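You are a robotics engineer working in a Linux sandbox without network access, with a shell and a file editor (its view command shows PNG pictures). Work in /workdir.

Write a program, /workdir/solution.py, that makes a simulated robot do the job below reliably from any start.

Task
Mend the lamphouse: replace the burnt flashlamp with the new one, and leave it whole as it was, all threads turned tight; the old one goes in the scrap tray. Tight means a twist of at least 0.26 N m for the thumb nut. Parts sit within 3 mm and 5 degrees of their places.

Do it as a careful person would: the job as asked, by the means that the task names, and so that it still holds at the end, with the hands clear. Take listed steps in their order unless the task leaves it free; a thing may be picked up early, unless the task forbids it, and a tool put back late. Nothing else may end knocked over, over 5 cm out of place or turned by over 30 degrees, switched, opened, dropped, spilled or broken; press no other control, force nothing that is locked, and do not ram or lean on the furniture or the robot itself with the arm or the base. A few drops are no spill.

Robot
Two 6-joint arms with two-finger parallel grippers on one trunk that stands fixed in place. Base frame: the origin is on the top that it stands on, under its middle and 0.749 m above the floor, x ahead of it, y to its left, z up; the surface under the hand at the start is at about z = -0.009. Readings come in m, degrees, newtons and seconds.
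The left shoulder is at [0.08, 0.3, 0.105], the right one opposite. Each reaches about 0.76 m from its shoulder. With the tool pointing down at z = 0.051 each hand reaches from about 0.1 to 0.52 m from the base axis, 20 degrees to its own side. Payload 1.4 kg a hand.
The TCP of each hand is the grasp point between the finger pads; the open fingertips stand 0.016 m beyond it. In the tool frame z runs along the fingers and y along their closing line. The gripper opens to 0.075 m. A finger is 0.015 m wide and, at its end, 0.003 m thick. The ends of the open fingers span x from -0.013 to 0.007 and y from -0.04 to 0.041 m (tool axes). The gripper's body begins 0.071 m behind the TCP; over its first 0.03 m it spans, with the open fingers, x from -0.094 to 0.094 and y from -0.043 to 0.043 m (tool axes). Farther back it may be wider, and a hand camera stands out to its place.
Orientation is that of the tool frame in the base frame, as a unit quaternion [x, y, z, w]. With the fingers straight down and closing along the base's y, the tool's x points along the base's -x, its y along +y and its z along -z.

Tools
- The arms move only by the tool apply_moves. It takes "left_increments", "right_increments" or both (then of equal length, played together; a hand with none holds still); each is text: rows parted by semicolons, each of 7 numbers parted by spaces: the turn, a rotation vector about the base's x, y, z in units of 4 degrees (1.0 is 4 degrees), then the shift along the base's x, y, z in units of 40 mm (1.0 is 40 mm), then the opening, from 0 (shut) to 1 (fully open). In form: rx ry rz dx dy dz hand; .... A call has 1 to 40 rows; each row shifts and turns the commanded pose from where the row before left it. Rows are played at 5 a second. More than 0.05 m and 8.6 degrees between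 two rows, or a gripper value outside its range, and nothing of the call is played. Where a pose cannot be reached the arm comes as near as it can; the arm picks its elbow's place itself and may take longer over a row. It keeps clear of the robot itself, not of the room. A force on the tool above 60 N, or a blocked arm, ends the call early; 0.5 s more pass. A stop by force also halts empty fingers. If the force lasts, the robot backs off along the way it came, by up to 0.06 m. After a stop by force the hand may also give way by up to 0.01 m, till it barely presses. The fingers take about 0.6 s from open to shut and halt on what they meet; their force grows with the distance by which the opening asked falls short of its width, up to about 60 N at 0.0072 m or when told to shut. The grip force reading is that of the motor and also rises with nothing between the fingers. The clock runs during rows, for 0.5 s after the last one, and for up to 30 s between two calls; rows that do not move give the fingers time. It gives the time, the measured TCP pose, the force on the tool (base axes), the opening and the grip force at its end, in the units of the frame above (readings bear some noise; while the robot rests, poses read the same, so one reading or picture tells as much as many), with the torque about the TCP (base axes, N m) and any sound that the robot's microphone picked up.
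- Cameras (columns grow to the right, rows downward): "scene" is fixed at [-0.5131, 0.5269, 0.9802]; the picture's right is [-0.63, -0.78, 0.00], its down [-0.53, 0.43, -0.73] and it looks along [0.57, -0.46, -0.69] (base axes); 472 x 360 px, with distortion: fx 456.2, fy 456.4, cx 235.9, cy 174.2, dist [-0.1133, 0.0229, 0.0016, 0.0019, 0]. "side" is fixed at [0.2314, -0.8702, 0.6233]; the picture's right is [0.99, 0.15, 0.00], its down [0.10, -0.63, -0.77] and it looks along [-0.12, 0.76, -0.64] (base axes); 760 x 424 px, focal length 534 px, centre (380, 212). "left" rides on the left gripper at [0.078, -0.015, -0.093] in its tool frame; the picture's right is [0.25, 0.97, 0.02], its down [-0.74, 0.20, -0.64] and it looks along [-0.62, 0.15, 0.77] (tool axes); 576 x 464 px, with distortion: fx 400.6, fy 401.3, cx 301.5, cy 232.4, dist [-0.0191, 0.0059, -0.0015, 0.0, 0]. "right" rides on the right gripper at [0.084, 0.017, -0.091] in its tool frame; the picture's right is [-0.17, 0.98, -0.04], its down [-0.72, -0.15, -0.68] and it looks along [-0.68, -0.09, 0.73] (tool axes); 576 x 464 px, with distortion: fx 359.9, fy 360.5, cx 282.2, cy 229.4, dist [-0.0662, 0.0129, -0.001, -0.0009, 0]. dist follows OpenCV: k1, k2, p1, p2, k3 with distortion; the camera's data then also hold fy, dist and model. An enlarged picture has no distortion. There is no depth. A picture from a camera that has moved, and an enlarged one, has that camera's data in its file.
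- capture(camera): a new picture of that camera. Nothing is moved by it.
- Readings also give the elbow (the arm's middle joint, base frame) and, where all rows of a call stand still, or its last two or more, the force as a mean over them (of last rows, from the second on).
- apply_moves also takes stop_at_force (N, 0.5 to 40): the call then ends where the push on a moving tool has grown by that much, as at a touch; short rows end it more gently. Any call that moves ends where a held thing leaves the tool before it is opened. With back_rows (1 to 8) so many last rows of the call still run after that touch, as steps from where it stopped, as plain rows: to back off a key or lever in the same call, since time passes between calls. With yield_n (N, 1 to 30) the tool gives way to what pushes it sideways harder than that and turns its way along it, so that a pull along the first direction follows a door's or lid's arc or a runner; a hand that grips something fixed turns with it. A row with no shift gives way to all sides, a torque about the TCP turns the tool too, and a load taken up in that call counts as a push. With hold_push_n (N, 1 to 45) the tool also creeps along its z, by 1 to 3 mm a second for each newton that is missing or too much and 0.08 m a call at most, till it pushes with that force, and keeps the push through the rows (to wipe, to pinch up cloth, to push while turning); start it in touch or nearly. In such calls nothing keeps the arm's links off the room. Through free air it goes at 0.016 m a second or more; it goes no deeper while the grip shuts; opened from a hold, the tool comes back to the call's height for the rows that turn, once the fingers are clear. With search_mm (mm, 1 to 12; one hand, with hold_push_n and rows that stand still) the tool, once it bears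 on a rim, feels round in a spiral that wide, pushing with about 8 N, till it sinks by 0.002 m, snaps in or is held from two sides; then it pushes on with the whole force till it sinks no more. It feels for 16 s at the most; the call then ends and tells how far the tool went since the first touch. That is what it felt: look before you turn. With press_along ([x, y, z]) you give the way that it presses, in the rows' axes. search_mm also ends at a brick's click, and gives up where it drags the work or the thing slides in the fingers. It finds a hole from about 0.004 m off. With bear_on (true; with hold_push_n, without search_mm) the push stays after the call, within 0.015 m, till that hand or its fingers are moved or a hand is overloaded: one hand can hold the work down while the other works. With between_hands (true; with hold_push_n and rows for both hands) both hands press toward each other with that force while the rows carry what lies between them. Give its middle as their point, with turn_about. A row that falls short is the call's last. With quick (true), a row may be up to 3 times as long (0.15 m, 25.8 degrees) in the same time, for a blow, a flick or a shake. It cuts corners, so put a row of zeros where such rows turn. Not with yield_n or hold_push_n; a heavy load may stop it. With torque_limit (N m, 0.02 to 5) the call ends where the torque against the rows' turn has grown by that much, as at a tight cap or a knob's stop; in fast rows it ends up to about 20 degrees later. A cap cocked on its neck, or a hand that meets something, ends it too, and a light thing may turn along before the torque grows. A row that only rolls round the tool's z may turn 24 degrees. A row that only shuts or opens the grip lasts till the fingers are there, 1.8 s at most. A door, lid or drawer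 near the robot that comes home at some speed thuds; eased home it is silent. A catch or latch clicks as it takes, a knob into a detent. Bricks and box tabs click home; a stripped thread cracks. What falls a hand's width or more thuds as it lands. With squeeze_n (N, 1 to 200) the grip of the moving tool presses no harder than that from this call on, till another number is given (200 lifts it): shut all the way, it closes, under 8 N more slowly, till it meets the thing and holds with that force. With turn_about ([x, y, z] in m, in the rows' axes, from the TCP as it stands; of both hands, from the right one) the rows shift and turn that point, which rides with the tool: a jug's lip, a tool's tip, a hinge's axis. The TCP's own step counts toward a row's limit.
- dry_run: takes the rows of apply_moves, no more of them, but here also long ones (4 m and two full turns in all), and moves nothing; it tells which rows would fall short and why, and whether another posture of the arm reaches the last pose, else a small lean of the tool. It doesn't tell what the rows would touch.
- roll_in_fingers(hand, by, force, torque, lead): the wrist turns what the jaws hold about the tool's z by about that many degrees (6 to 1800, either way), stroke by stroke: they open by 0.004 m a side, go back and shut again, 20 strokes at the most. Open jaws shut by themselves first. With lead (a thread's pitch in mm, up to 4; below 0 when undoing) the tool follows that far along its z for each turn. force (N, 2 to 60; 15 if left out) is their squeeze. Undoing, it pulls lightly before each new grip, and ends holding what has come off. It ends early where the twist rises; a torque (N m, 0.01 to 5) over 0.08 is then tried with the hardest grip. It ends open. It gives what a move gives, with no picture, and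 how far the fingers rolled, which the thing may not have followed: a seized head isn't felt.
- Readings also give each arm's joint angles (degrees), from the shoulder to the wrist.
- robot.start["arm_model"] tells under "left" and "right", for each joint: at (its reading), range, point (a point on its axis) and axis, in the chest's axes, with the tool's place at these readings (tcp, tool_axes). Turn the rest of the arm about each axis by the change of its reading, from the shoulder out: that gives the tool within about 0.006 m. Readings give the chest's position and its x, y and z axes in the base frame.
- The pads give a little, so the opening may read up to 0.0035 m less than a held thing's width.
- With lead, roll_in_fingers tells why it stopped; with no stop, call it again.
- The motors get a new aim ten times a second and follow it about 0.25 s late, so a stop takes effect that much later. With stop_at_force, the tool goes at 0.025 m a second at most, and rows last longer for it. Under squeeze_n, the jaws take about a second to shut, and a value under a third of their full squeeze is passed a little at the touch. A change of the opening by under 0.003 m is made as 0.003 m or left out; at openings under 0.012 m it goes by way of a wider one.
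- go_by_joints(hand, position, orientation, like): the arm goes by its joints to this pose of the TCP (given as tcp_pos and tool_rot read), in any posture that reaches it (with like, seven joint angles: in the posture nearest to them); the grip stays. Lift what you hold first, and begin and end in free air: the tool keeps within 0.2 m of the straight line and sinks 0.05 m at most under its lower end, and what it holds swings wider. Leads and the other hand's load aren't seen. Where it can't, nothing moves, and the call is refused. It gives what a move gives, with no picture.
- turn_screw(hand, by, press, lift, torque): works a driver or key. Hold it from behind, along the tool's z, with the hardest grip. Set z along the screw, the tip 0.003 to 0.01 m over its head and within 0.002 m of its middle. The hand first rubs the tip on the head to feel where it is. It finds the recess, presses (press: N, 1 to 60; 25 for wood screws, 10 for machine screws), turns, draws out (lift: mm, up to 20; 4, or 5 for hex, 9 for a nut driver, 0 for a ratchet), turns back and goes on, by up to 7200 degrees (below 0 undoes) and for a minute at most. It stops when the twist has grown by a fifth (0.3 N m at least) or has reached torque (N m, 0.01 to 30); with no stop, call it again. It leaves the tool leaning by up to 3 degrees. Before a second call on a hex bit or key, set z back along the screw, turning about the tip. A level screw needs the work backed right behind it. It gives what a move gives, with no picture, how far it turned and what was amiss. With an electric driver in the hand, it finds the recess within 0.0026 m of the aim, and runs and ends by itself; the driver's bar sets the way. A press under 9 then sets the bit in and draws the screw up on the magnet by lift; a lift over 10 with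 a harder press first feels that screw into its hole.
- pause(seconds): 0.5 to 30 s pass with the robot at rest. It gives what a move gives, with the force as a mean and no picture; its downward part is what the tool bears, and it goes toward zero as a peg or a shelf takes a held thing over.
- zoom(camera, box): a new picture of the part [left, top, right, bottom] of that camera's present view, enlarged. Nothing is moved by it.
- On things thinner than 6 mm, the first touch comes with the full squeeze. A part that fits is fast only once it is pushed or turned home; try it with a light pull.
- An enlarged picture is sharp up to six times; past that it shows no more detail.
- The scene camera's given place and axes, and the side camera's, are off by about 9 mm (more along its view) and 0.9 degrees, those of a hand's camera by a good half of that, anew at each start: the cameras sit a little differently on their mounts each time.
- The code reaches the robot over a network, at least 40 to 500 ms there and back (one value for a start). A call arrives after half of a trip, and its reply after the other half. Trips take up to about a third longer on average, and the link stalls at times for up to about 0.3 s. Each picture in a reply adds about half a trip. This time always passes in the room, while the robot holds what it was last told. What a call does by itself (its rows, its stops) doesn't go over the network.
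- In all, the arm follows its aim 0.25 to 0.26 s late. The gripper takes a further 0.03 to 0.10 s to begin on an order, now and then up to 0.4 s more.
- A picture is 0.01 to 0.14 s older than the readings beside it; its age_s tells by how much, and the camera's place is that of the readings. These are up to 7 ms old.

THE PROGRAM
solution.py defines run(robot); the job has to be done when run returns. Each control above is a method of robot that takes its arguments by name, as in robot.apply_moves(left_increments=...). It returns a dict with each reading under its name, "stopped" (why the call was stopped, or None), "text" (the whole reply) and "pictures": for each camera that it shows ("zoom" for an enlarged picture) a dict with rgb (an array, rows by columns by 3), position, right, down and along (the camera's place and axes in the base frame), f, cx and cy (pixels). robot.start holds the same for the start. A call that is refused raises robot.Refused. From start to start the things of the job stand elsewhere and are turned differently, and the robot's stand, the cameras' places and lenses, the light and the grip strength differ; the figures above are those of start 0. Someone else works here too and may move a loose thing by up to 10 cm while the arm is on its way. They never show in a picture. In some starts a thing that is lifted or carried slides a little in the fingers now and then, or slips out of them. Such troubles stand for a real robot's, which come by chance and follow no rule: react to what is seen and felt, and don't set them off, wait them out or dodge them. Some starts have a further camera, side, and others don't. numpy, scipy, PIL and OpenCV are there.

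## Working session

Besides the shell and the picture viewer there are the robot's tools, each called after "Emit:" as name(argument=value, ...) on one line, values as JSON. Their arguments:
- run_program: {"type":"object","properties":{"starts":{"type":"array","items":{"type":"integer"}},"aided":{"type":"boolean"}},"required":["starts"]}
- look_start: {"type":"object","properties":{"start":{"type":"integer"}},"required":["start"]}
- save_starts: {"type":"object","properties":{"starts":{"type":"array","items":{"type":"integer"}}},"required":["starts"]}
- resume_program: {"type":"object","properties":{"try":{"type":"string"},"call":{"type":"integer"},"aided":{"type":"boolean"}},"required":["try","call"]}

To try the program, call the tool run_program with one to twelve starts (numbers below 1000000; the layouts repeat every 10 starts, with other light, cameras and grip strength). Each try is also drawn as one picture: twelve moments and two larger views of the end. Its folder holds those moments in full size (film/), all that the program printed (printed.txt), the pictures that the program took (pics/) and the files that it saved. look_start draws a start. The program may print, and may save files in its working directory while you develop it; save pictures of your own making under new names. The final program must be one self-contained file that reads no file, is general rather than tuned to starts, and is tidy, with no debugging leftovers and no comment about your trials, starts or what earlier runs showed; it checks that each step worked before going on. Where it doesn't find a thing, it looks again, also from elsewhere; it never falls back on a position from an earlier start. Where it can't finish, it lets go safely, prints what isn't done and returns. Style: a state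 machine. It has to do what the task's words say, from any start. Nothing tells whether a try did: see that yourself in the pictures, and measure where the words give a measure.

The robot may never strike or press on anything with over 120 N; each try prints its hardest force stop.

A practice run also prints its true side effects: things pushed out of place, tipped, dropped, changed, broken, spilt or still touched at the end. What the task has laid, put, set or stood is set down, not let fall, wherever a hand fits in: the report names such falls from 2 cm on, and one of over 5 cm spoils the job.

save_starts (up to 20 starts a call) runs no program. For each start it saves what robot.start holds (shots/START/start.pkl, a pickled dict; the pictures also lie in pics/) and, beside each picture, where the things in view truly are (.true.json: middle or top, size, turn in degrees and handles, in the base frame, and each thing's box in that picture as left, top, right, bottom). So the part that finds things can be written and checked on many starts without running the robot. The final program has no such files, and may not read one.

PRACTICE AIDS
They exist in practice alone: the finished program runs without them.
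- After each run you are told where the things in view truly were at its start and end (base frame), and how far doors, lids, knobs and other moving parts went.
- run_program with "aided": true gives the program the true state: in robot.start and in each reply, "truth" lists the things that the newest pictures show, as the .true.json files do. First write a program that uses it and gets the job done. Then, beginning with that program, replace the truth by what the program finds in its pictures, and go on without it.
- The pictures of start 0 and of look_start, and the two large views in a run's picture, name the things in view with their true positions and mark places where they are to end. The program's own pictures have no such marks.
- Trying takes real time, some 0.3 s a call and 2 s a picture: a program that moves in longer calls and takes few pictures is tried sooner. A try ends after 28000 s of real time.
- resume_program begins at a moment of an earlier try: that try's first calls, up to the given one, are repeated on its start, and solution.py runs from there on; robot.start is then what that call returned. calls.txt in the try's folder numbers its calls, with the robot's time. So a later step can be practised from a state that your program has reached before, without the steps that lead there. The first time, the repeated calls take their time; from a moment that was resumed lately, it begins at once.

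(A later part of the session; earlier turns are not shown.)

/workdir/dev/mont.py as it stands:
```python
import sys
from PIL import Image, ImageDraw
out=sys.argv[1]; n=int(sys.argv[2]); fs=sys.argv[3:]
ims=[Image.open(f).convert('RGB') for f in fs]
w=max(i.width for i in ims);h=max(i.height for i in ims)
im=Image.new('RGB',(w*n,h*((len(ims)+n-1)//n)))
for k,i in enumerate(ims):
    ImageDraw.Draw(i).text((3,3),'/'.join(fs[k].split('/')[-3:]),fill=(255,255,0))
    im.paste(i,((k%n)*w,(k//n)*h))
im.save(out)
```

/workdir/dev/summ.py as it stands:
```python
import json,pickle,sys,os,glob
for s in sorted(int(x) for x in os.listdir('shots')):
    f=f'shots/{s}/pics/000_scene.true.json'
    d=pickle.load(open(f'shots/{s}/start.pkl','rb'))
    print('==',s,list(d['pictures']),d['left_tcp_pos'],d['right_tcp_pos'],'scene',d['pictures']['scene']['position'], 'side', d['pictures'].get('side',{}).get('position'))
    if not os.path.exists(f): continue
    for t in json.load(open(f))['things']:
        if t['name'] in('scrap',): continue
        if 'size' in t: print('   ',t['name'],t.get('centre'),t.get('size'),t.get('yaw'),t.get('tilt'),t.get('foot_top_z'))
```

View /workdir/view/m.png

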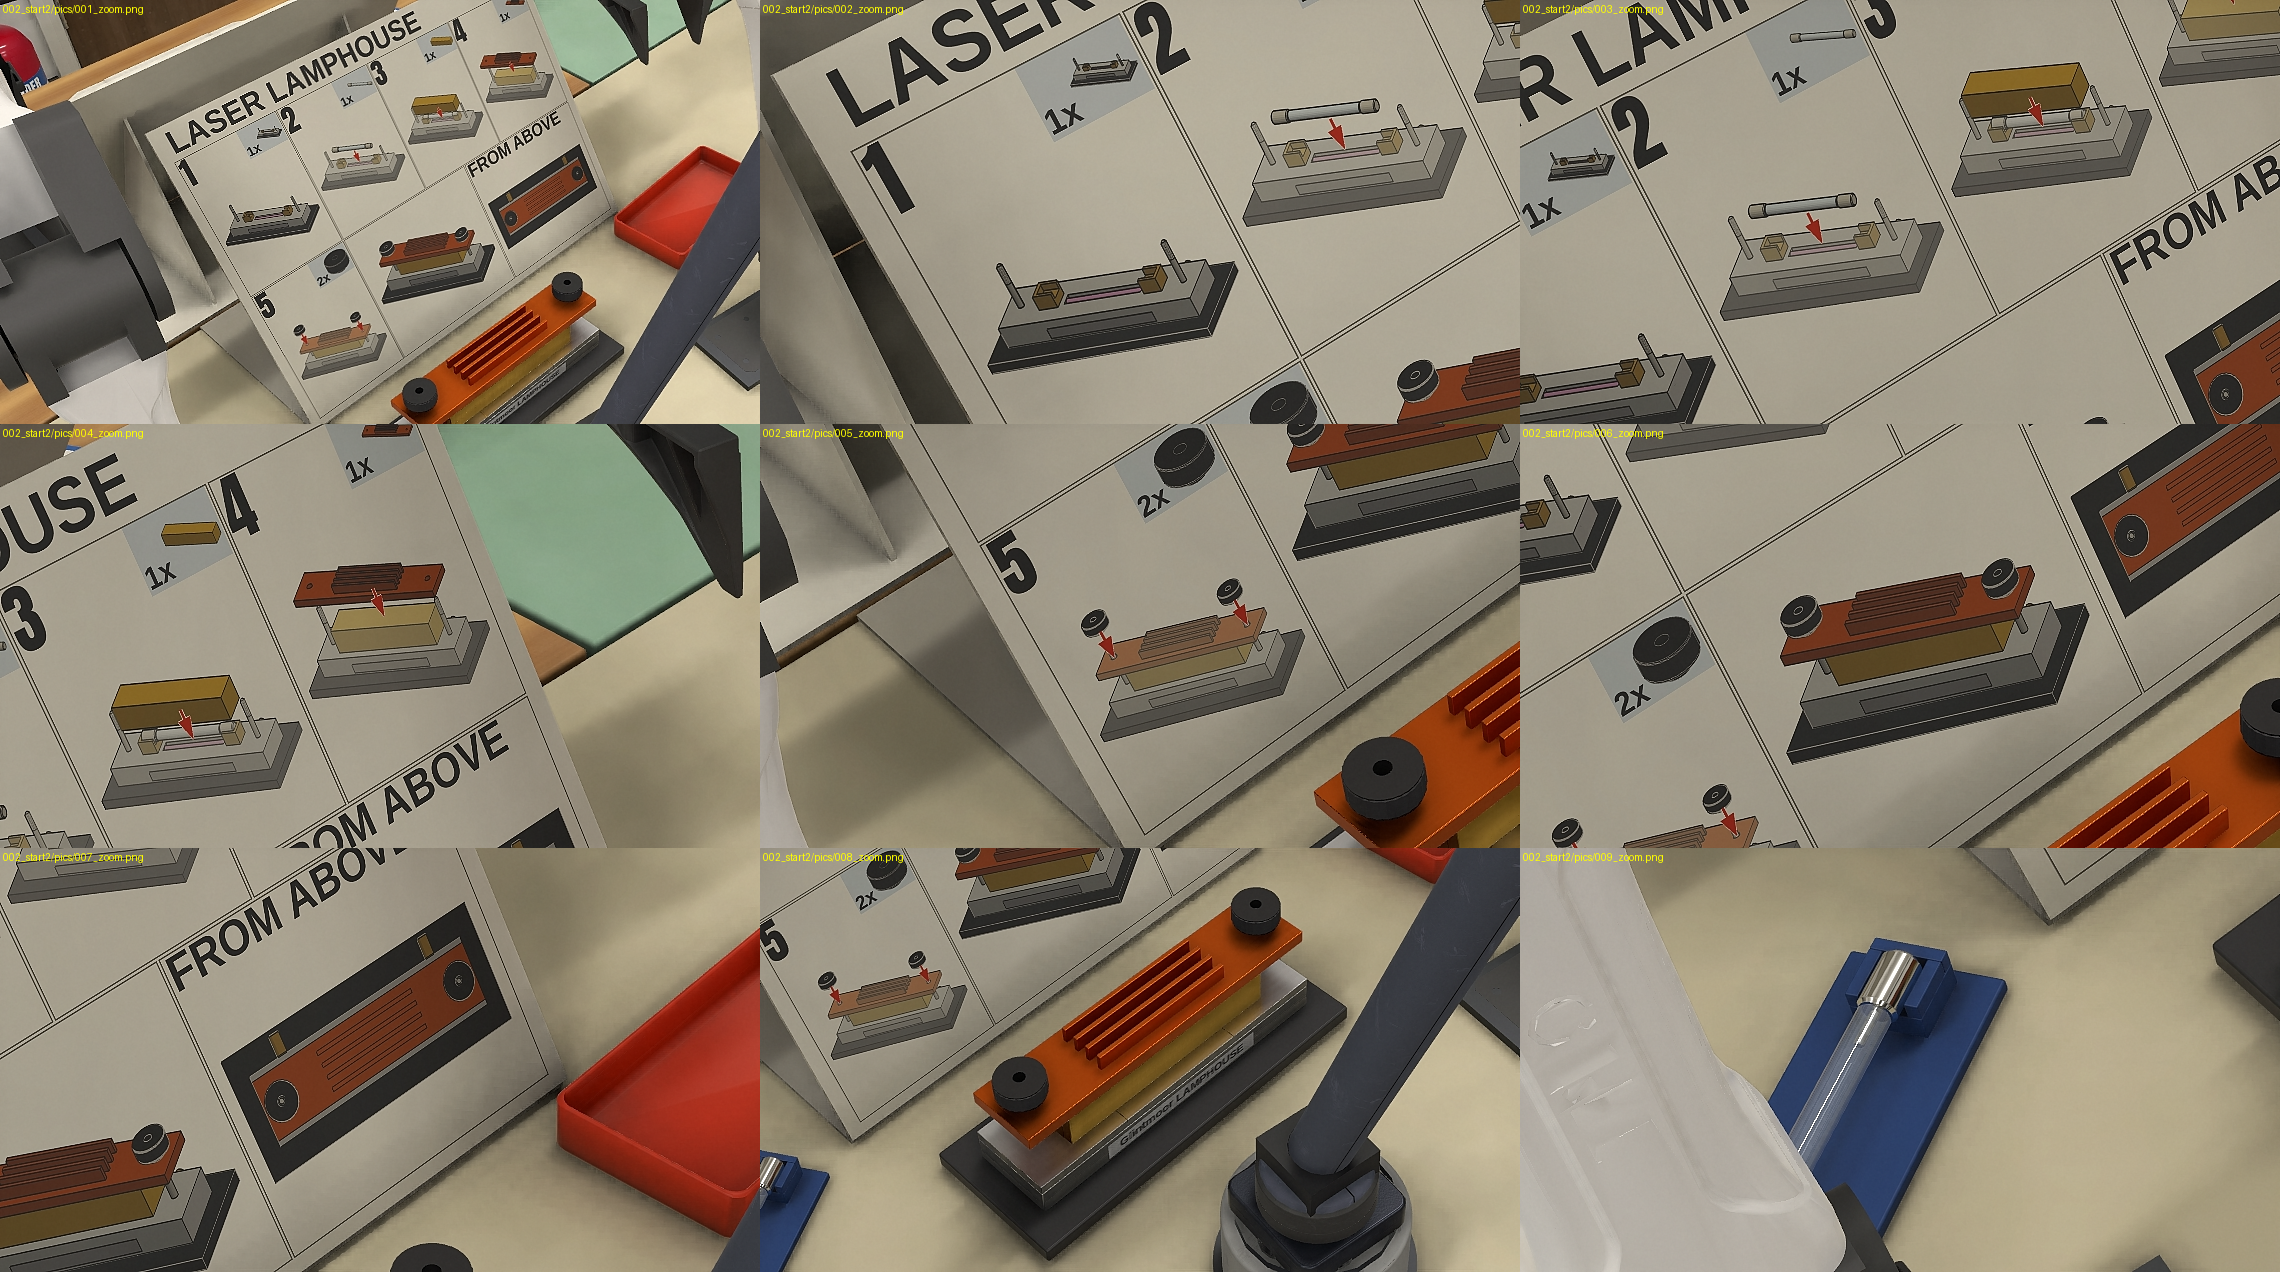

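```bash
cd /workdir; cat > solution.py <<'E'
import numpy as np, pickle, time, os
def proj(p,X):
    d=np.array(X)-p['position']; z=d@p['along']
    return p['cx']+p['f']*(d@p['right'])/z, p['cy']+p['f']*(d@p['down'])/z, p['f']/z
def run(robot):
    s=robot.start
    def zoom(cam,X,half):
        u,v,k=proj(s['pictures'][cam],X)
        h=half*k
        robot.zoom(camera=cam,box=[int(max(0,u-h)),int(max(0,v-h)),int(u+h),int(v+h)])
    zoom('side',np.array(s['left_tcp_pos'])+[0,0,0.12],0.17)
    def show(r,tag):
        print(tag,r['time_s'],r['right_tcp_pos'],r['right_tool_rot'],r['right_force'],r['right_finger_gap'],r['right_grasp_force'],r['right_joint angles'],r['stopped'],list(r['pictures']))
    t=time.time()
    r=robot.apply_moves(right_increments='0 0 0 0 0 0 1')
    print(r['text'][-600:],list(r)); show(r,'zero')
    for i in range(2):
        r=robot.apply_moves(right_increments='0 0 0 0 0 0 1'); show(r,'zero')
    r=robot.apply_moves(right_increments=';'.join(['0 0 0 -0.5 0 0 1']*5)); show(r,'x-100')
    r=robot.apply_moves(right_increments='0 0 0 0 0 0 1'); show(r,'zero')
    for i in range(4):
        r=robot.apply_moves(right_increments='0 0 0 0 0.05 0 1'); show(r,'y+2')
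    for i in range(4):
        r=robot.apply_moves(right_increments='0 0 0 0 0 0.05 1'); show(r,'z+2')
    print(time.time()-t)
    r=robot.apply_moves(left_increments=';'.join(['0 0 0 -0.3 0.5 0 1']*5+['0 0 2 0 0 0 1']*10))
    zoom('side',np.array(r['left_tcp_pos'])+[0,0,0.12],0.17)
E
```

```text
(no output)
```

Emit:
run_program(starts=[1])

```text
start 1: the program ran to its end; ended at 18 s after 16 calls; force stops 0; side effects: none; picture: runs/003_start1/film.png
truly, at the start (base frame, m): lamphouse body middle [0.182, 0.236, 0.028], turned -112.0 degrees; new flashlamp middle [0.244, 0.429, 0.009], turned 28.0 degrees; reflector hood middle [0.182, 0.236, 0.035], turned -112.0 degrees; clamp plate middle [0.182, 0.236, 0.057], turned -112.0 degrees; thumb nut middle [0.211, 0.309, 0.063], turned -112.0 degrees; thumb nut middle [0.152, 0.163, 0.064], turned 12.0 degrees; scrap top [0.163, -0.085, -0.006], turned -101.0 degrees; leaflet middle [0.378, 0.164, 0.123], turned -102.0 degrees; lamp cradle middle [0.244, 0.428, 0.0], turned -152.0 degrees; leaflet middle [0.584, 0.177, 0.123], turned 78.0 degrees; white tray middle [0.669, -0.435, 0.004], turned 78.0 degrees; scrap tray middle [0.163, -0.085, 0.004], turned -101.0 degrees; grating case middle [0.742, -0.183, 0.004], turned 161.0 degrees; white flat box left front ear middle [0.69, -0.039, -0.008], turned to -0.0 degrees (shut 90.0, open 0.0)
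truly, at the end (base frame, m): lamphouse body middle [0.182, 0.236, 0.028], turned -112.0 degrees; new flashlamp middle [0.244, 0.429, 0.009], turned 28.0 degrees; reflector hood middle [0.182, 0.236, 0.035], turned -112.0 degrees; clamp plate middle [0.182, 0.236, 0.057], turned -112.0 degrees; thumb nut middle [0.211, 0.309, 0.063], turned -112.0 degrees; thumb nut middle [0.152, 0.163, 0.064], turned 12.0 degrees; scrap top [0.163, -0.085, -0.006], turned -101.0 degrees; lamp cradle middle [0.244, 0.428, 0.0], turned -152.0 degrees; leaflet middle [0.378, 0.164, 0.123], turned -102.0 degrees; scrap tray middle [0.163, -0.085, 0.004], turned -101.0 degrees; leaflet middle [0.584, 0.177, 0.123], turned 78.0 degrees; yellow coax lead middle [-0.067, -0.437, -0.007]; white tray middle [0.669, -0.435, 0.004], turned 78.0 degrees
truly, parts that move: white flat box left front ear turns from 90 (shut) to 0 (open) degrees: -0 at the start, -0 to -0 on the way, -0 at the end
[0.5, 26.3, 0.0, 73.7, 81.5, 89.6, 0.4]
right_elbow: [0.197, -0.2989, 0.342]
right joints allow a turn about the tool's z of: [120.0, -120.0]
chest position: [0.0, -0.0001, 0.1051]
chest axes: [[1.0, 0.0, 0.0], [0.0, 1.0, 0.0], [0.0, 0.0, 1.0]] ['stopped', 'text', 'time_s', 'left_tcp_pos', 'left_tool_rot', 'left_force', 'left_mean force', 'left_ft_torque', 'left_finger_gap', 'left_grasp_force', 'left_joint angles', 'left_elbow', 'right_tcp_pos', 'right_tool_rot', 'right_force', 'right_mean force', 'right_ft_torque', 'right_finger_gap', 'right_grasp_force', 'right_joint angles', 'right_elbow', "right joints allow a turn about the tool's z of", 'chest position', 'chest axes', 'pictures']
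zero 1.2 [0.3985, -0.2959, 0.1192] [0.0, 1.0, 0.003, -0.013] [0.4, -0.2, 0.2] 0.075 0.0 [0.5, 26.3, 0.0, 73.7, 81.5, 89.6, 0.4] None []
zero 2.3 [0.3985, -0.2959, 0.1192] [0.0, 1.0, 0.003, -0.013] [0.8, 0.3, 0.3] 0.075 0.1 [0.5, 26.3, 0.0, 73.7, 81.5, 89.6, 0.4] None []
zero 3.3 [0.3985, -0.2959, 0.1192] [0.0, 1.0, 0.003, -0.013] [-0.1, -0.1, -0.8] 0.075 0.0 [0.5, 26.3, 0.0, 73.7, 81.5, 89.6, 0.4] None []
x-100 5.0 [0.2997, -0.2961, 0.12] [0.0, 1.0, 0.003, -0.018] [1.5, 0.7, 0.1] 0.075 0.1 [0.6, 4.4, 0.0, 101.6, 76.1, 89.6, 0.5] None []
zero 6.0 [0.2992, -0.2959, 0.1192] [-0.001, 1.0, 0.003, -0.018] [1.1, -0.3, 0.1] 0.075 0.1 [0.6, 4.3, 0.0, 101.8, 76.0, 89.6, 0.5] None []
y+2 7.0 [0.2987, -0.2951, 0.1186] [-0.001, 1.0, 0.003, -0.018] [0.0, 0.2, -0.5] 0.075 0.1 [0.8, 4.2, 0.0, 102.1, 75.8, 89.6, 0.6] None []
y+2 8.0 [0.2988, -0.2932, 0.1185] [-0.001, 1.0, 0.003, -0.018] [0.1, 0.1, -0.2] 0.075 0.0 [1.1, 4.2, 0.0, 102.1, 75.8, 89.6, 1.0] None []
y+2 9.0 [0.2989, -0.2912, 0.1186] [-0.001, 1.0, 0.003, -0.018] [1.0, -0.1, 0.1] 0.075 0.0 [1.6, 4.2, 0.0, 102.1, 75.8, 89.6, 1.4] None []
y+2 9.9 [0.2986, -0.2892, 0.1188] [-0.001, 1.0, 0.003, -0.018] [0.2, -0.1, 0.2] 0.075 0.1 [1.9, 4.2, 0.0, 102.1, 75.8, 89.5, 1.8] None []
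z+2 10.9 [0.2983, -0.289, 0.1192] [-0.001, 1.0, 0.003, -0.018] [0.1, 0.5, -0.4] 0.075 0.1 [2.0, 4.2, 0.0, 102.0, 75.9, 89.5, 1.9] None []
z+2 11.8 [0.2975, -0.2891, 0.1198] [-0.001, 1.0, 0.004, -0.019] [0.5, 0.9, 1.1] 0.075 0.0 [2.0, 4.1, 0.0, 101.9, 76.2, 89.5, 1.9] None []
z+2 12.8 [0.298, -0.2892, 0.1216] [-0.001, 1.0, 0.004, -0.019] [-0.1, -0.4, 0.0] 0.075 0.1 [1.9, 4.1, 0.0, 101.5, 76.5, 89.5, 1.8] None []
z+2 13.7 [0.2977, -0.289, 0.1232] [-0.001, 1.0, 0.004, -0.019] [-0.2, 0.0, 0.3] 0.075 0.1 [2.0, 4.1, 0.0, 101.2, 76.9, 89.5, 1.9] None []
6.916317939758301
```

```bash
cd /workdir; ls runs/003_start1/pics; head -c 1500 runs/003_start1/printed.txt | head -5; python3 dev/mont.py view/m.png 2 runs/003_start1/pics/*zoom*.png shots/1/pics/000_left.png shots/1/pics/000_right.png
```

```text
000_left.json
000_left.png
000_right.json
000_right.png
000_scene.json
000_scene.png
000_side.json
000_side.png
001_zoom.json
001_zoom.png
019_zoom.json
019_zoom.png
e: 0.0
left_joint angles: [0.6, 4.3, 0.0, 99.6, 76.8, 89.5, 0.4]
left_elbow: [0.1002, 0.2999, 0.3681]
right_tcp_pos: [0.3985, -0.2959, 0.1192]
right_tool_rot: [0.0, 1.0, 0.003, -0.013]
```

View /workdir/view/m.png

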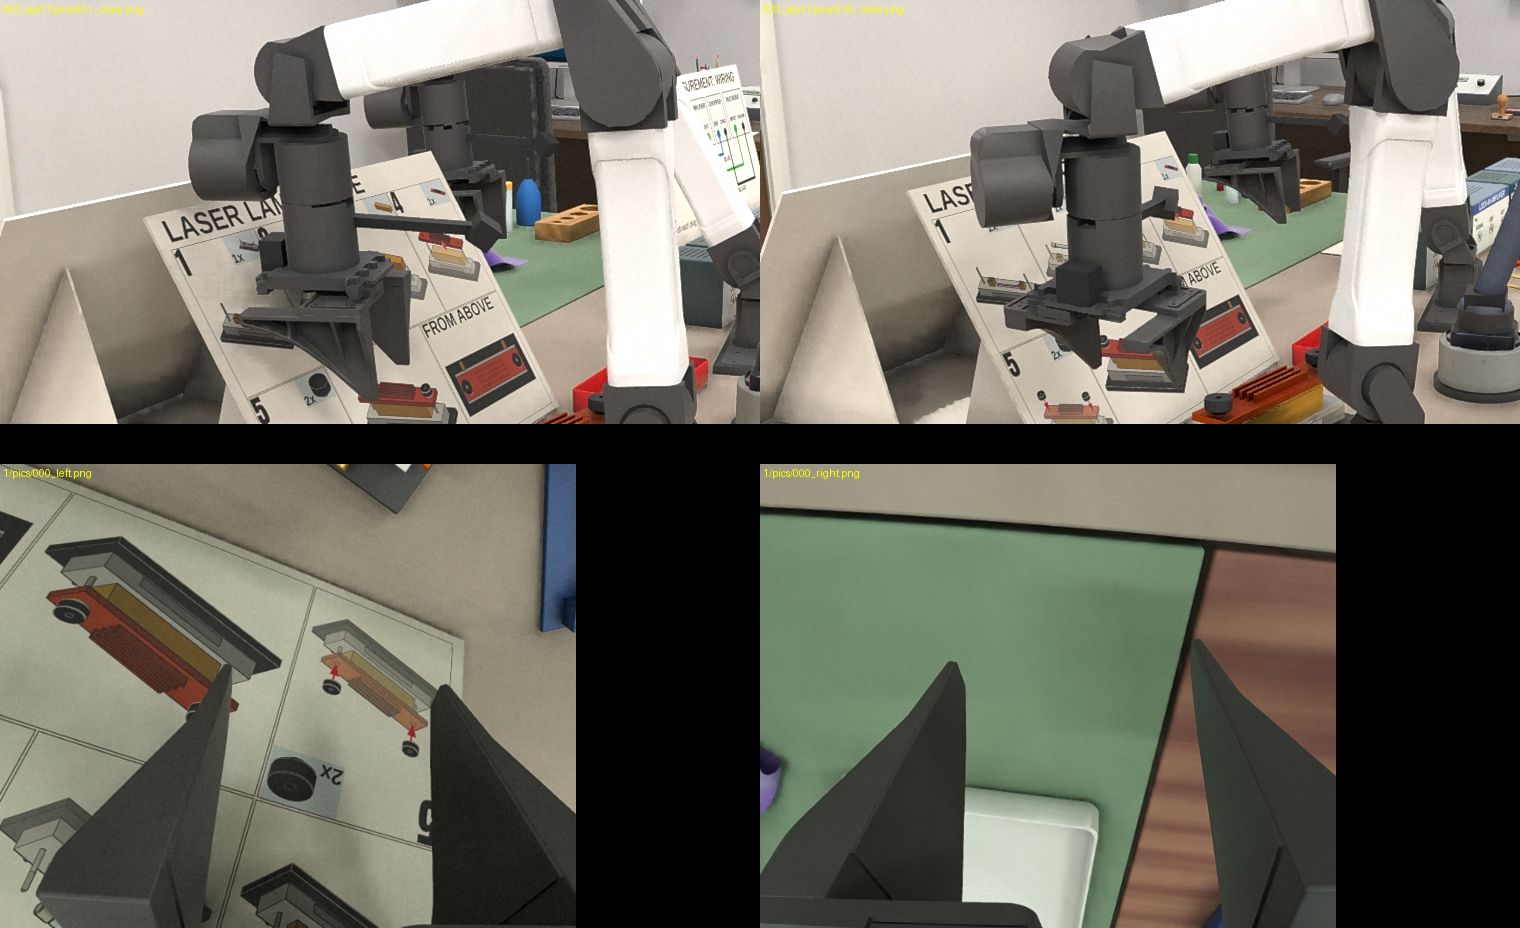

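```bash
cd /workdir
cat > dev/lib0.py <<'E'
import numpy as np, pickle, time
from scipy.spatial.transform import Rotation as Rot

def rv(v): return Rot.from_rotvec(v).as_matrix()
def logr(R): return Rot.from_matrix(R).as_rotvec()
def pose(R,p):
    T=np.eye(4); T[:3,:3]=R; T[:3,3]=p; return T
def down(yaw,pitch=0,roll=0):
    c,s=np.cos(np.radians(yaw)),np.sin(np.radians(yaw))
    return np.array([[c,s,0],[s,-c,0],[0,0,-1.]])@rv([0,np.radians(pitch),0])@rv([np.radians(roll),0,0])
LOG=[]
class Rec:
    def __init__(s,robot):
        s.r=robot; s.start=robot.start; s.Refused=robot.Refused; s.last=dict(robot.start); s.keep('start',{},robot.start)
    def keep(s,name,kw,r):
        LOG.append((name,kw,{k:v for k,v in r.items()}))
    def __getattr__(s,name):
        def f(**kw):
            r=getattr(s.r,name)(**kw); s.keep(name,kw,r); s.last.update(r); return r
        return f
def dump(): pickle.dump(LOG,open('log.pkl','wb'))
class Arm:
    def __init__(s,robot,side):
        s.robot=robot; s.side=side; s.grip=min(1,s.get('finger_gap')/0.075); s.sync()
    def get(s,k): return s.robot.last[s.side+'_'+k]
    @property
    def p(s): return np.array(s.get('tcp_pos'))
    @property
    def R(s): return Rot.from_quat(s.get('tool_rot')).as_matrix()
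    def sync(s): s.cp,s.cR=s.p,s.R
    def rows(s,rows,**kw):
        txt=';'.join(' '.join('%.5f'%v for v in r) for r in rows)
        r=s.robot.apply_moves(**{s.side+'_increments':txt},**kw)
        if r['stopped']: print('STOP',r['stopped']); s.sync()
        return r
    def move(s,p,R=None,step=0.025,turn=7,**kw):
        R=s.cR if R is None else R
        dp=np.array(p)-s.cp; dr=np.degrees(logr(R@s.cR.T))
        n=int(max(1,np.ceil(np.linalg.norm(dp)/step),np.ceil(np.linalg.norm(dr)/turn)))
        s.cp,s.cR=np.array(p,float),R
        return s.rows([[*(dr/n/4),*(dp/n/0.04),s.grip]]*n,**kw)
    def hand(s,g,**kw):
        s.grip=g; return s.rows([[0]*6+[g]]*2,**kw)
    def cap(s): return s.robot.capture(camera=s.side)
    def show(s,tag):
        print(tag,s.robot.last['time_s'],'err',np.round((s.p-s.cp)*1000,1),np.round(np.degrees(logr(s.R@s.cR.T)),1),'F',s.get('force'),'gap',s.get('finger_gap'),s.get('grasp_force'),'q',s.get('joint angles'))
def truth(robot,name): return [t for t in robot.last['truth'] if t['name']==name]
E
cat > dev/e1.py <<'E'
def run(robot):
    robot=Rec(robot)
    try:
        b=truth(robot,'lamphouse body')[0]; c=np.array(b['centre']); c[2]=0
        side='left' if c[1]>-0.01 else 'right'
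        sg=1 if side=='left' else -1
        a=Arm(robot,side)
        yaw=b['yaw']+180 if side=='left' else b['yaw']+360
        u=np.array([np.cos(np.radians(yaw)),np.sin(np.radians(yaw)),0])
        a.move([0.25,0.3*sg,0.15],down(180)); a.show('home')
        for g in (1,0.5,0,1):
            a.hand(g); a.cap(); robot.zoom(camera=side,box=[120,80,480,370])
        for d,z,dy,pitch,roll in ((0.08,0.15,0,0,0),(0.04,0.12,0,0,0),(0.0,0.12,0,0,0),(-0.03,0.12,0,0,0),(0.04,0.14,30,0,0),(0.0,0.15,60,0,0),(0.0,0.15,90,0,0),(0.04,0.15,-30,0,0),(0.04,0.15,0,15,0),(0.10,0.14,0,-15,0),(0.06,0.15,0,0,12),(0.06,0.15,0,0,-12),(0.08,0.15,0,0,0)):
            a.move(c+d*u+[0,0,z],down(yaw+dy*sg,pitch,roll)); robot.pause(seconds=0.5); a.show('v'); r=a.cap()
        print(list(r))
    finally: dump()
E
cat dev/lib0.py dev/e1.py > solution.py
```

```text
(no output)
```

Emit:
run_program(starts=[5,0,3], aided=true)

```text
start 5: the program ran to its end; ended at 44 s after 52 calls; force stops 0; side effects: none; picture: runs/004_start5/film.png
truly, at the start (base frame, m): lamphouse body middle [0.186, 0.088, 0.034], turned -91.0 degrees; new flashlamp middle [0.187, 0.361, 0.015], turned 99.0 degrees; reflector hood middle [0.186, 0.088, 0.041], turned -91.0 degrees; clamp plate middle [0.186, 0.089, 0.063], turned -91.0 degrees; thumb nut middle [0.188, 0.169, 0.069], turned -91.0 degrees; thumb nut middle [0.185, 0.008, 0.07], turned 151.0 degrees; scrap top [0.206, -0.189, 0.0], turned -92.0 degrees; lamp cradle middle [0.187, 0.361, 0.005], turned -81.0 degrees; scrap tray middle [0.206, -0.189, 0.01], turned -92.0 degrees; leaflet middle [0.378, 0.084, 0.128], turned -92.0 degrees; leaflet middle [0.579, 0.13, 0.128], turned 88.0 degrees; white tray middle [0.765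, -0.458, 0.011], turned 88.0 degrees
truly, at the end (base frame, m): lamphouse body middle [0.186, 0.088, 0.034], turned -91.0 degrees; new flashlamp middle [0.187, 0.361, 0.015], turned 99.0 degrees; reflector hood middle [0.186, 0.088, 0.041], turned -91.0 degrees; clamp plate middle [0.186, 0.089, 0.063], turned -91.0 degrees; thumb nut middle [0.188, 0.169, 0.069], turned -91.0 degrees; thumb nut middle [0.185, 0.008, 0.07], turned 151.0 degrees; scrap top [0.206, -0.189, 0.0], turned -92.0 degrees; leaflet middle [0.378, 0.084, 0.128], turned -92.0 degrees; lamp cradle middle [0.187, 0.361, 0.005], turned -81.0 degrees; scrap tray middle [0.206, -0.189, 0.01], turned -92.0 degrees; leaflet middle [0.579, 0.13, 0.128], turned 88.0 degrees; white tray middle [0.765, -0.458, 0.011], turned 88.0 degrees
home 1.4 err [ 3.9  0.5 -0.3] [-0.5  0.2  0. ] F [0.5, 0.3, -0.3] gap 0.0749 0.1 q [-0.5, -7.1, 0.0, 105.6, 81.6, 89.5, -0.5]
v 11.3 err [-0.6  2.4 -0.6] [0.3 0.3 0.8] F [-0.7, 1.5, -0.4] gap 0.0742 0.0 q [53.8, -11.8, 0.0, 109.7, 82.6, 89.9, -36.4]
v 13.6 err [2.4 0.4 2.8] [-0.6 -0.2 -0.1] F [0.1, 0.7, -0.5] gap 0.0742 0.0 q [59.2, -5.2, 0.0, 110.0, 74.6, 89.9, -31.9]
v 15.7 err [-0.7  2.8  1.9] [-0.2  0.1 -0.1] F [-0.7, 1.1, -0.3] gap 0.0742 0.0 q [63.7, 2.1, 0.0, 103.2, 74.6, 89.9, -27.4]
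v 17.9 err [-0.1  3.8  1.3] [-0.3  0.  -0.1] F [-0.1, 1.1, 0.6] gap 0.0742 0.1 q [66.1, 7.6, 0.0, 97.2, 74.8, 89.8, -25.0]
v 20.6 err [ 1.6 -1.1 -0.1] [-0.2  0.1 -0.8] F [0.9, -0.9, -0.9] gap 0.0742 0.0 q [54.8, -2.9, 0.0, 104.0, 78.8, 89.8, -6.9]
v 23.3 err [-1.8  2.7 -0.4] [-0.   0.3  0. ] F [0.2, 1.3, -1.2] gap 0.0742 0.1 q [54.9, 2.6, 0.0, 96.4, 81.1, 89.8, 23.9]
v 26.0 err [ 0.1 -1.9 -0.2] [-0.2  0.1 -0.7] F [-0.3, -0.3, -0.5] gap 0.0742 0.0 q [51.6, 0.6, 0.0, 98.4, 81.0, 89.8, 49.9]
v 31.4 err [ 1.2 -2.8 -0.1] [-0.1  0.1  0.5] F [0.5, 0.8, -0.8] gap 0.0742 0.0 q [63.5, -7.3, 0.0, 105.7, 81.6, 89.9, -57.0]
v 34.1 err [-1.4  0.5 -2.3] [-3.8  1.2 -6.9] F [0.2, -0.1, -1.0] gap 0.0742 0.1 q [64.6, 2.9, 0.0, 99.4, 87.5, 95.4, -32.9]
v 36.8 err [-0.3 -0.7  0. ] [-3.  -3.3 -6.1] F [0.4, -0.4, -0.1] gap 0.0742 0.0 q [40.9, -29.0, 0.0, 121.8, 74.1, 77.2, -55.2]
v 39.1 err [-2.4  0.7 -3.5] [-5.  -1.  -5.8] F [0.0, 0.4, -2.3] gap 0.0742 0.0 q [50.5, -5.9, 0.0, 105.3, 85.0, 79.0, -47.2]
v 41.6 err [-1.5  0.  -1.9] [-2.  -0.4 -7.2] F [0.8, -0.4, 0.5] gap 0.0742 0.2 q [65.6, -17.4, 0.0, 114.8, 74.1, 99.5, -33.2]
v 43.8 err [-1.2  0.4 -3.3] [-3.5 -1.3 -6.8] F [0.1, -0.6, -1.2] gap 0.0742 0.0 q [54.6, -16.0, 0.0, 112.9, 79.6, 88.9, -43.1]
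['stopped', 'text', 'taken', 'truth', 'pictures']

start 0: the program ran to its end; ended at 45 s after 52 calls; force stops 0; side effects: none; picture: runs/004_start0/film.png
truly, at the start (base frame, m): lamphouse body middle [0.197, -0.145, 0.033], turned -71.0 degrees; new flashlamp middle [0.114, 0.125, 0.012], turned 58.0 degrees; reflector hood middle [0.197, -0.145, 0.04], turned -71.0 degrees; clamp plate middle [0.197, -0.145, 0.064], turned -71.0 degrees; thumb nut middle [0.169, -0.062, 0.073], turned 103.0 degrees; thumb nut middle [0.226, -0.227, 0.072], turned -31.0 degrees; scrap top [0.269, -0.371, -0.005], turned -78.0 degrees; scrap tray middle [0.269, -0.371, 0.005], turned -78.0 degrees; leaflet middle [0.379, -0.069, 0.124], turned -81.0 degrees; leaflet middle [0.567, 0.015, 0.124], turned 99.0 degrees; lamp cradle middle [0.114, 0.125, 0.001], turned -122.0 degrees; white flat box left lid wing middle [0.705, 0.168, -0.007], turned to 0.0 degrees (shut 90.0, open 0.0); cage parts tray middle [0.528, 0.611, 0.008], turned -81.0 degrees; white flat box lid flap middle [0.782, 0.275, -0.007], turned to 0.0 degrees (shut 90.0, open 0.0); white flat box lid middle [0.796, 0.179, -0.007], turned to 0.0 degrees (shut 90.0, open 0.0)
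truly, at the end (base frame, m): lamphouse body middle [0.197, -0.145, 0.033], turned -71.0 degrees; new flashlamp middle [0.114, 0.125, 0.012], turned 58.0 degrees; reflector hood middle [0.197, -0.145, 0.04], turned -71.0 degrees; clamp plate middle [0.197, -0.145, 0.064], turned -71.0 degrees; thumb nut middle [0.169, -0.062, 0.073], turned 103.0 degrees; thumb nut middle [0.226, -0.227, 0.072], turned -31.0 degrees; scrap top [0.269, -0.371, -0.005], turned -78.0 degrees; scrap tray middle [0.269, -0.371, 0.005], turned -78.0 degrees; leaflet middle [0.379, -0.069, 0.124], turned -81.0 degrees; leaflet middle [0.567, 0.015, 0.124], turned 99.0 degrees; lamp cradle middle [0.114, 0.125, 0.001], turned -122.0 degrees; white flat box left lid wing middle [0.705, 0.168, -0.007], turned to 0.0 degrees (shut 90.0, open 0.0); cage parts tray middle [0.528, 0.611, 0.008], turned -81.0 degrees; white flat box lid flap middle [0.782, 0.275, -0.007], turned to 0.0 degrees (shut 90.0, open 0.0); white flat box lid middle [0.796, 0.179, -0.007], turned to 0.0 degrees (shut 90.0, open 0.0)
truly, parts that move: white flat box left lid wing turns from 90 (shut) to 0 (open) degrees: 0 at the start, 0 to 0 on the way, 0 at the end; white flat box lid flap turns from 90 (shut) to 0 (open) degrees: 0 at the start, 0 to 0 on the way, 0 at the end; white flat box lid turns from 90 (shut) to 0 (open) degrees: 0 at the start, 0 to 0 on the way, 0 at the end
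home 1.2 err [ 3.2  0.7 -0.2] [ 0.2 -0.  -0.1] F [1.3, 0.9, 0.0] gap 0.075 0.1 q [0.0, -7.4, 0.0, 105.9, 81.5, 89.8, 0.2]
v 11.7 err [1.9 0.7 1.2] [ 0.3  0.1 -0.6] F [0.7, 0.4, 0.3] gap 0.075 0.1 q [38.7, -16.9, 0.0, 112.9, 83.8, 89.7, -69.7]
v 14.0 err [0.9 0.1 2.1] [ 0.7 -0.1 -0. ] F [0.1, -0.4, 0.4] gap 0.075 0.1 q [49.0, -14.3, 0.0, 117.6, 76.1, 89.6, -59.9]
v 16.3 err [-0.7 -2.8 -0.9] [ 0.2  0.4 -0. ] F [-0.9, -0.9, 0.2] gap 0.075 0.1 q [57.5, -9.3, 0.0, 114.4, 75.0, 89.6, -51.5]
v 18.4 err [-1.4 -2.1 -0.4] [ 0.2  0.4 -0. ] F [0.1, -1.0, -0.9] gap 0.075 0.1 q [63.1, -4.9, 0.0, 110.5, 74.5, 89.6, -45.9]
v 21.4 err [-0.8  0.7 -1.7] [-0.4  0.7  0.3] F [-0.5, -0.3, -0.5] gap 0.075 0.0 q [45.6, -9.5, 0.0, 110.4, 79.9, 89.8, -33.7]
v 24.1 err [-0.4  0.7 -0.5] [ 0.2  0.2 -0.1] F [-0.3, -0.5, -1.3] gap 0.075 0.1 q [48.6, -4.4, 0.0, 103.2, 81.1, 89.8, -0.3]
v 26.9 err [2.1 2.7 0.2] [0.2 0.  0.5] F [1.1, 0.6, -0.2] gap 0.075 0.0 q [43.5, -4.8, 0.0, 103.4, 81.3, 89.8, 24.0]
v 32.3 err [0.7 2.8 0.6] [ 0.4 -0.2 -0.2] F [-0.8, 0.3, 0.8] gap 0.075 0.0 q [51.6, -18.0, 0.0, 113.8, 83.8, 89.8, -87.1]
v 35.1 err [-0.9  0.2 -0.9] [0.4 0.2 0. ] F [0.0, -0.6, -0.8] gap 0.075 0.0 q [58.4, -6.2, 0.0, 109.0, 86.6, 101.3, -49.7]
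v 37.8 err [3.5 2.2 1.3] [-0.3 -0.4 -0.3] F [0.4, -0.7, 0.0] gap 0.075 0.1 q [20.1, -19.4, 0.0, 115.6, 83.2, 75.4, -88.6]
v 40.2 err [0.5 1.  0.8] [-0.1  0.1  0.2] F [0.1, 1.7, 0.1] gap 0.075 0.1 q [49.7, -25.0, 0.0, 119.1, 75.6, 96.0, -60.1]
v 42.8 err [-0.9  0.4 -1.6] [ 1.4 -5.1 -0.1] F [-0.1, -0.2, -0.2] gap 0.075 0.2 q [42.7, -10.1, 0.0, 108.8, 87.5, 87.5, -66.3]
v 45.0 err [-0.6  2.2 -1.1] [ 1.8 -4.6 -0.4] F [0.4, 0.9, 0.4] gap 0.075 0.0 q [41.3, -21.2, 0.0, 116.5, 80.2, 91.7, -67.4]
['stopped', 'text', 'taken', 'truth', 'pictures']

start 3: the program ran to its end; ended at 53 s after 52 calls; force stops 0; side effects: none; picture: runs/004_start3/film.png
truly, at the start (base frame, m): lamphouse body middle [0.16, 0.123, 0.04], turned -100.0 degrees; new flashlamp middle [0.212, 0.374, 0.018], turned 72.0 degrees; reflector hood middle [0.16, 0.123, 0.048], turned -100.0 degrees; clamp plate middle [0.16, 0.123, 0.073], turned -100.0 degrees; thumb nut middle [0.175, 0.213, 0.082], turned 171.0 degrees; thumb nut middle [0.145, 0.033, 0.08], turned -100.0 degrees; scrap top [0.18, -0.135, 0.0], turned -96.0 degrees; lamp cradle middle [0.213, 0.374, 0.007], turned -108.0 degrees; leaflet middle [0.389, 0.102, 0.129], turned -101.0 degrees; scrap tray middle [0.18, -0.135, 0.01], turned -96.0 degrees; leaflet middle [0.595, 0.117, 0.129], turned 79.0 degrees; white flat box left front ear middle [0.703, -0.098, -0.002], turned to -0.0 degrees (shut 90.0, open 0.0); white tray middle [0.67, -0.544, 0.011], turned 52.0 degrees; grating case middle [0.774, -0.256, 0.011], turned -160.0 degrees; yellow coax plug middle [0.057, -0.498, 0.003], turned -101.0 degrees; white flat box inner wall middle [0.792, -0.174, -0.002], turned to 0.0 degrees (shut 90.0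, open 0.0)
truly, at the end (base frame, m): lamphouse body middle [0.16, 0.123, 0.04], turned -100.0 degrees; new flashlamp middle [0.212, 0.374, 0.018], turned 72.0 degrees; reflector hood middle [0.16, 0.123, 0.048], turned -100.0 degrees; clamp plate middle [0.16, 0.123, 0.073], turned -100.0 degrees; thumb nut middle [0.175, 0.213, 0.082], turned 171.0 degrees; thumb nut middle [0.145, 0.033, 0.08], turned -100.0 degrees; scrap top [0.18, -0.135, 0.0], turned -96.0 degrees; lamp cradle middle [0.213, 0.374, 0.007], turned -108.0 degrees; leaflet middle [0.389, 0.102, 0.129], turned -101.0 degrees; scrap tray middle [0.18, -0.135, 0.01], turned -96.0 degrees; white flat box left front ear middle [0.703, -0.098, -0.002], turned to -0.0 degrees (shut 90.0, open 0.0); white tray middle [0.67, -0.544, 0.011], turned 52.0 degrees; grating case middle [0.774, -0.256, 0.011], turned -160.0 degrees; yellow coax plug middle [0.057, -0.498, 0.003], turned -101.0 degrees; white flat box inner wall middle [0.792, -0.174, -0.002], turned to 0.0 degrees (shut 90.0, open 0.0); leaflet middle [0.595, 0.117, 0.129], turned 79.0 degrees
truly, parts that move: white flat box left front ear turns from 90 (shut) to 0 (open) degrees: -0 at the start, -0 to -0 on the way, -0 at the end; white flat box inner wall turns from 90 (shut) to 0 (open) degrees: 0 at the start, 0 to 0 on the way, 0 at the end
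home 1.2 err [ 2.9 -1.4 -1.3] [-0.3 -0.1  0. ] F [0.8, 0.5, -0.5] gap 0.075 0.2 q [0.2, -7.5, 0.0, 106.2, 81.3, 89.7, 0.2]
v 14.3 err [ 1.8 -1.   0.6] [-0.5 -0.1  0.6] F [0.0, -0.2, 0.3] gap 0.0747 0.1 q [52.6, -20.4, 0.0, 115.3, 84.6, 89.9, -46.8]
v 16.9 err [1.2 1.  1.2] [-0.5  0.   0.2] F [0.1, -0.6, -0.4] gap 0.0747 0.1 q [60.6, -14.9, 0.0, 118.3, 76.2, 89.8, -39.2]
v 19.6 err [-0.8  2.7 -1.2] [0.2 0.3 0.2] F [-0.7, -0.6, -0.4] gap 0.0747 0.0 q [67.0, -7.6, 0.0, 113.1, 74.7, 89.8, -32.8]
v 22.3 err [-0.9  3.7 -0.2] [0.1 0.2 0.2] F [0.8, 0.5, -0.9] gap 0.0747 0.1 q [70.5, -2.2, 0.0, 108.0, 74.5, 89.8, -29.3]
v 25.5 err [-0.  -2.1  0.7] [-0.4 -0.2 -0.7] F [-0.5, -0.7, -0.9] gap 0.0747 0.1 q [56.0, -12.0, 0.0, 111.7, 80.0, 89.9, -14.6]
v 28.7 err [-0.3  2.2 -1.1] [-0.3 -0.   0. ] F [-0.1, 0.5, -0.7] gap 0.0747 0.1 q [56.6, -6.4, 0.0, 105.1, 81.0, 89.9, 16.6]
v 31.9 err [ 0.2 -1.3  0.3] [-0.1 -0.2 -0.4] F [-0.2, -0.8, 0.5] gap 0.0747 0.0 q [52.5, -8.1, 0.0, 106.3, 81.5, 90.1, 42.1]
v 37.8 err [0.9 0.1 0.1] [-0.3 -0.4  0.6] F [0.4, -0.6, 0.7] gap 0.0747 0.1 q [65.2, -18.2, 0.0, 114.1, 83.7, 90.2, -64.3]
v 41.1 err [-0.9  1.2 -3.1] [-2.9  1.3 -5.7] F [-0.7, 0.5, 0.4] gap 0.0747 0.2 q [67.7, -6.8, 0.0, 109.1, 87.5, 96.7, -37.6]
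v 44.4 err [ 2.   0.2 -0.4] [-3.1 -2.2 -5. ] F [-1.5, -0.7, -0.2] gap 0.0747 0.1 q [31.1, -32.9, 0.0, 123.4, 81.7, 74.0, -73.1]
v 47.2 err [-0.3  4.  -5.1] [-5.3 -0.6 -4.6] F [-0.3, 0.8, -0.2] gap 0.0747 0.0 q [48.9, -14.1, 0.0, 112.3, 87.5, 80.2, -56.8]
v 50.2 err [ 0.4  2.8 -2.6] [-3.2 -0.9 -6.4] F [0.3, -0.5, 0.5] gap 0.0747 0.0 q [65.4, -29.5, 0.0, 122.1, 76.2, 98.4, -41.5]
v 53.1 err [-0.1  4.3 -5.1] [-3.9 -1.4 -5.5] F [-0.4, 0.2, -0.9] gap 0.0747 0.1 q [51.7, -25.7, 0.0, 119.4, 82.5, 88.5, -53.8]
['stopped', 'text', 'taken', 'truth', 'pictures']
```

```bash
cd /workdir; ls runs runs/*5 runs/*5/pics | head -80 | tr '\n' ' '; df -h /workdir
```

```text
runs: 002_start2 003_start1 004_start0 004_start3 004_start5  runs/004_start5: calls.txt film film.png log.pkl pics printed.txt solution.py  runs/004_start5/pics: 000_left.json 000_left.png 000_right.json 000_right.png 000_scene.json 000_scene.png 000_side.json 000_side.png 003_left.json 003_left.png 004_zoom.json 004_zoom.png 006_left.json 006_left.png 007_zoom.json 007_zoom.png 010_left.json 010_left.png 011_zoom.json 011_zoom.png 013_left.json 013_left.png 014_zoom.json 014_zoom.png 018_left.json 018_left.png 021_left.json 021_left.png 025_left.json 025_left.png 028_left.json 028_left.png 031_left.json 031_left.png 035_left.json 035_left.png 038_left.json 038_left.png 042_left.json 042_left.png 045_left.json 045_left.png 049_left.json 049_left.png 052_left.json 052_left.png 056_left.json 056_left.png 059_left.json 059_left.png Filesystem      Size  Used Avail Use% Mounted on
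/dev/vda        252G  1.6G   80G   2% /
```

```bash
cd /workdir; P=runs/004_start5/pics; python3 dev/mont.py view/m.png 4 $P/004_zoom.png $P/007_zoom.png $P/011_zoom.png $P/010_left.png $P/018_left.png $P/021_left.png $P/025_left.png $P/028_left.png $P/031_left.png $P/035_left.png $P/038_left.png $P/042_left.png
```

```text
(no output)
```

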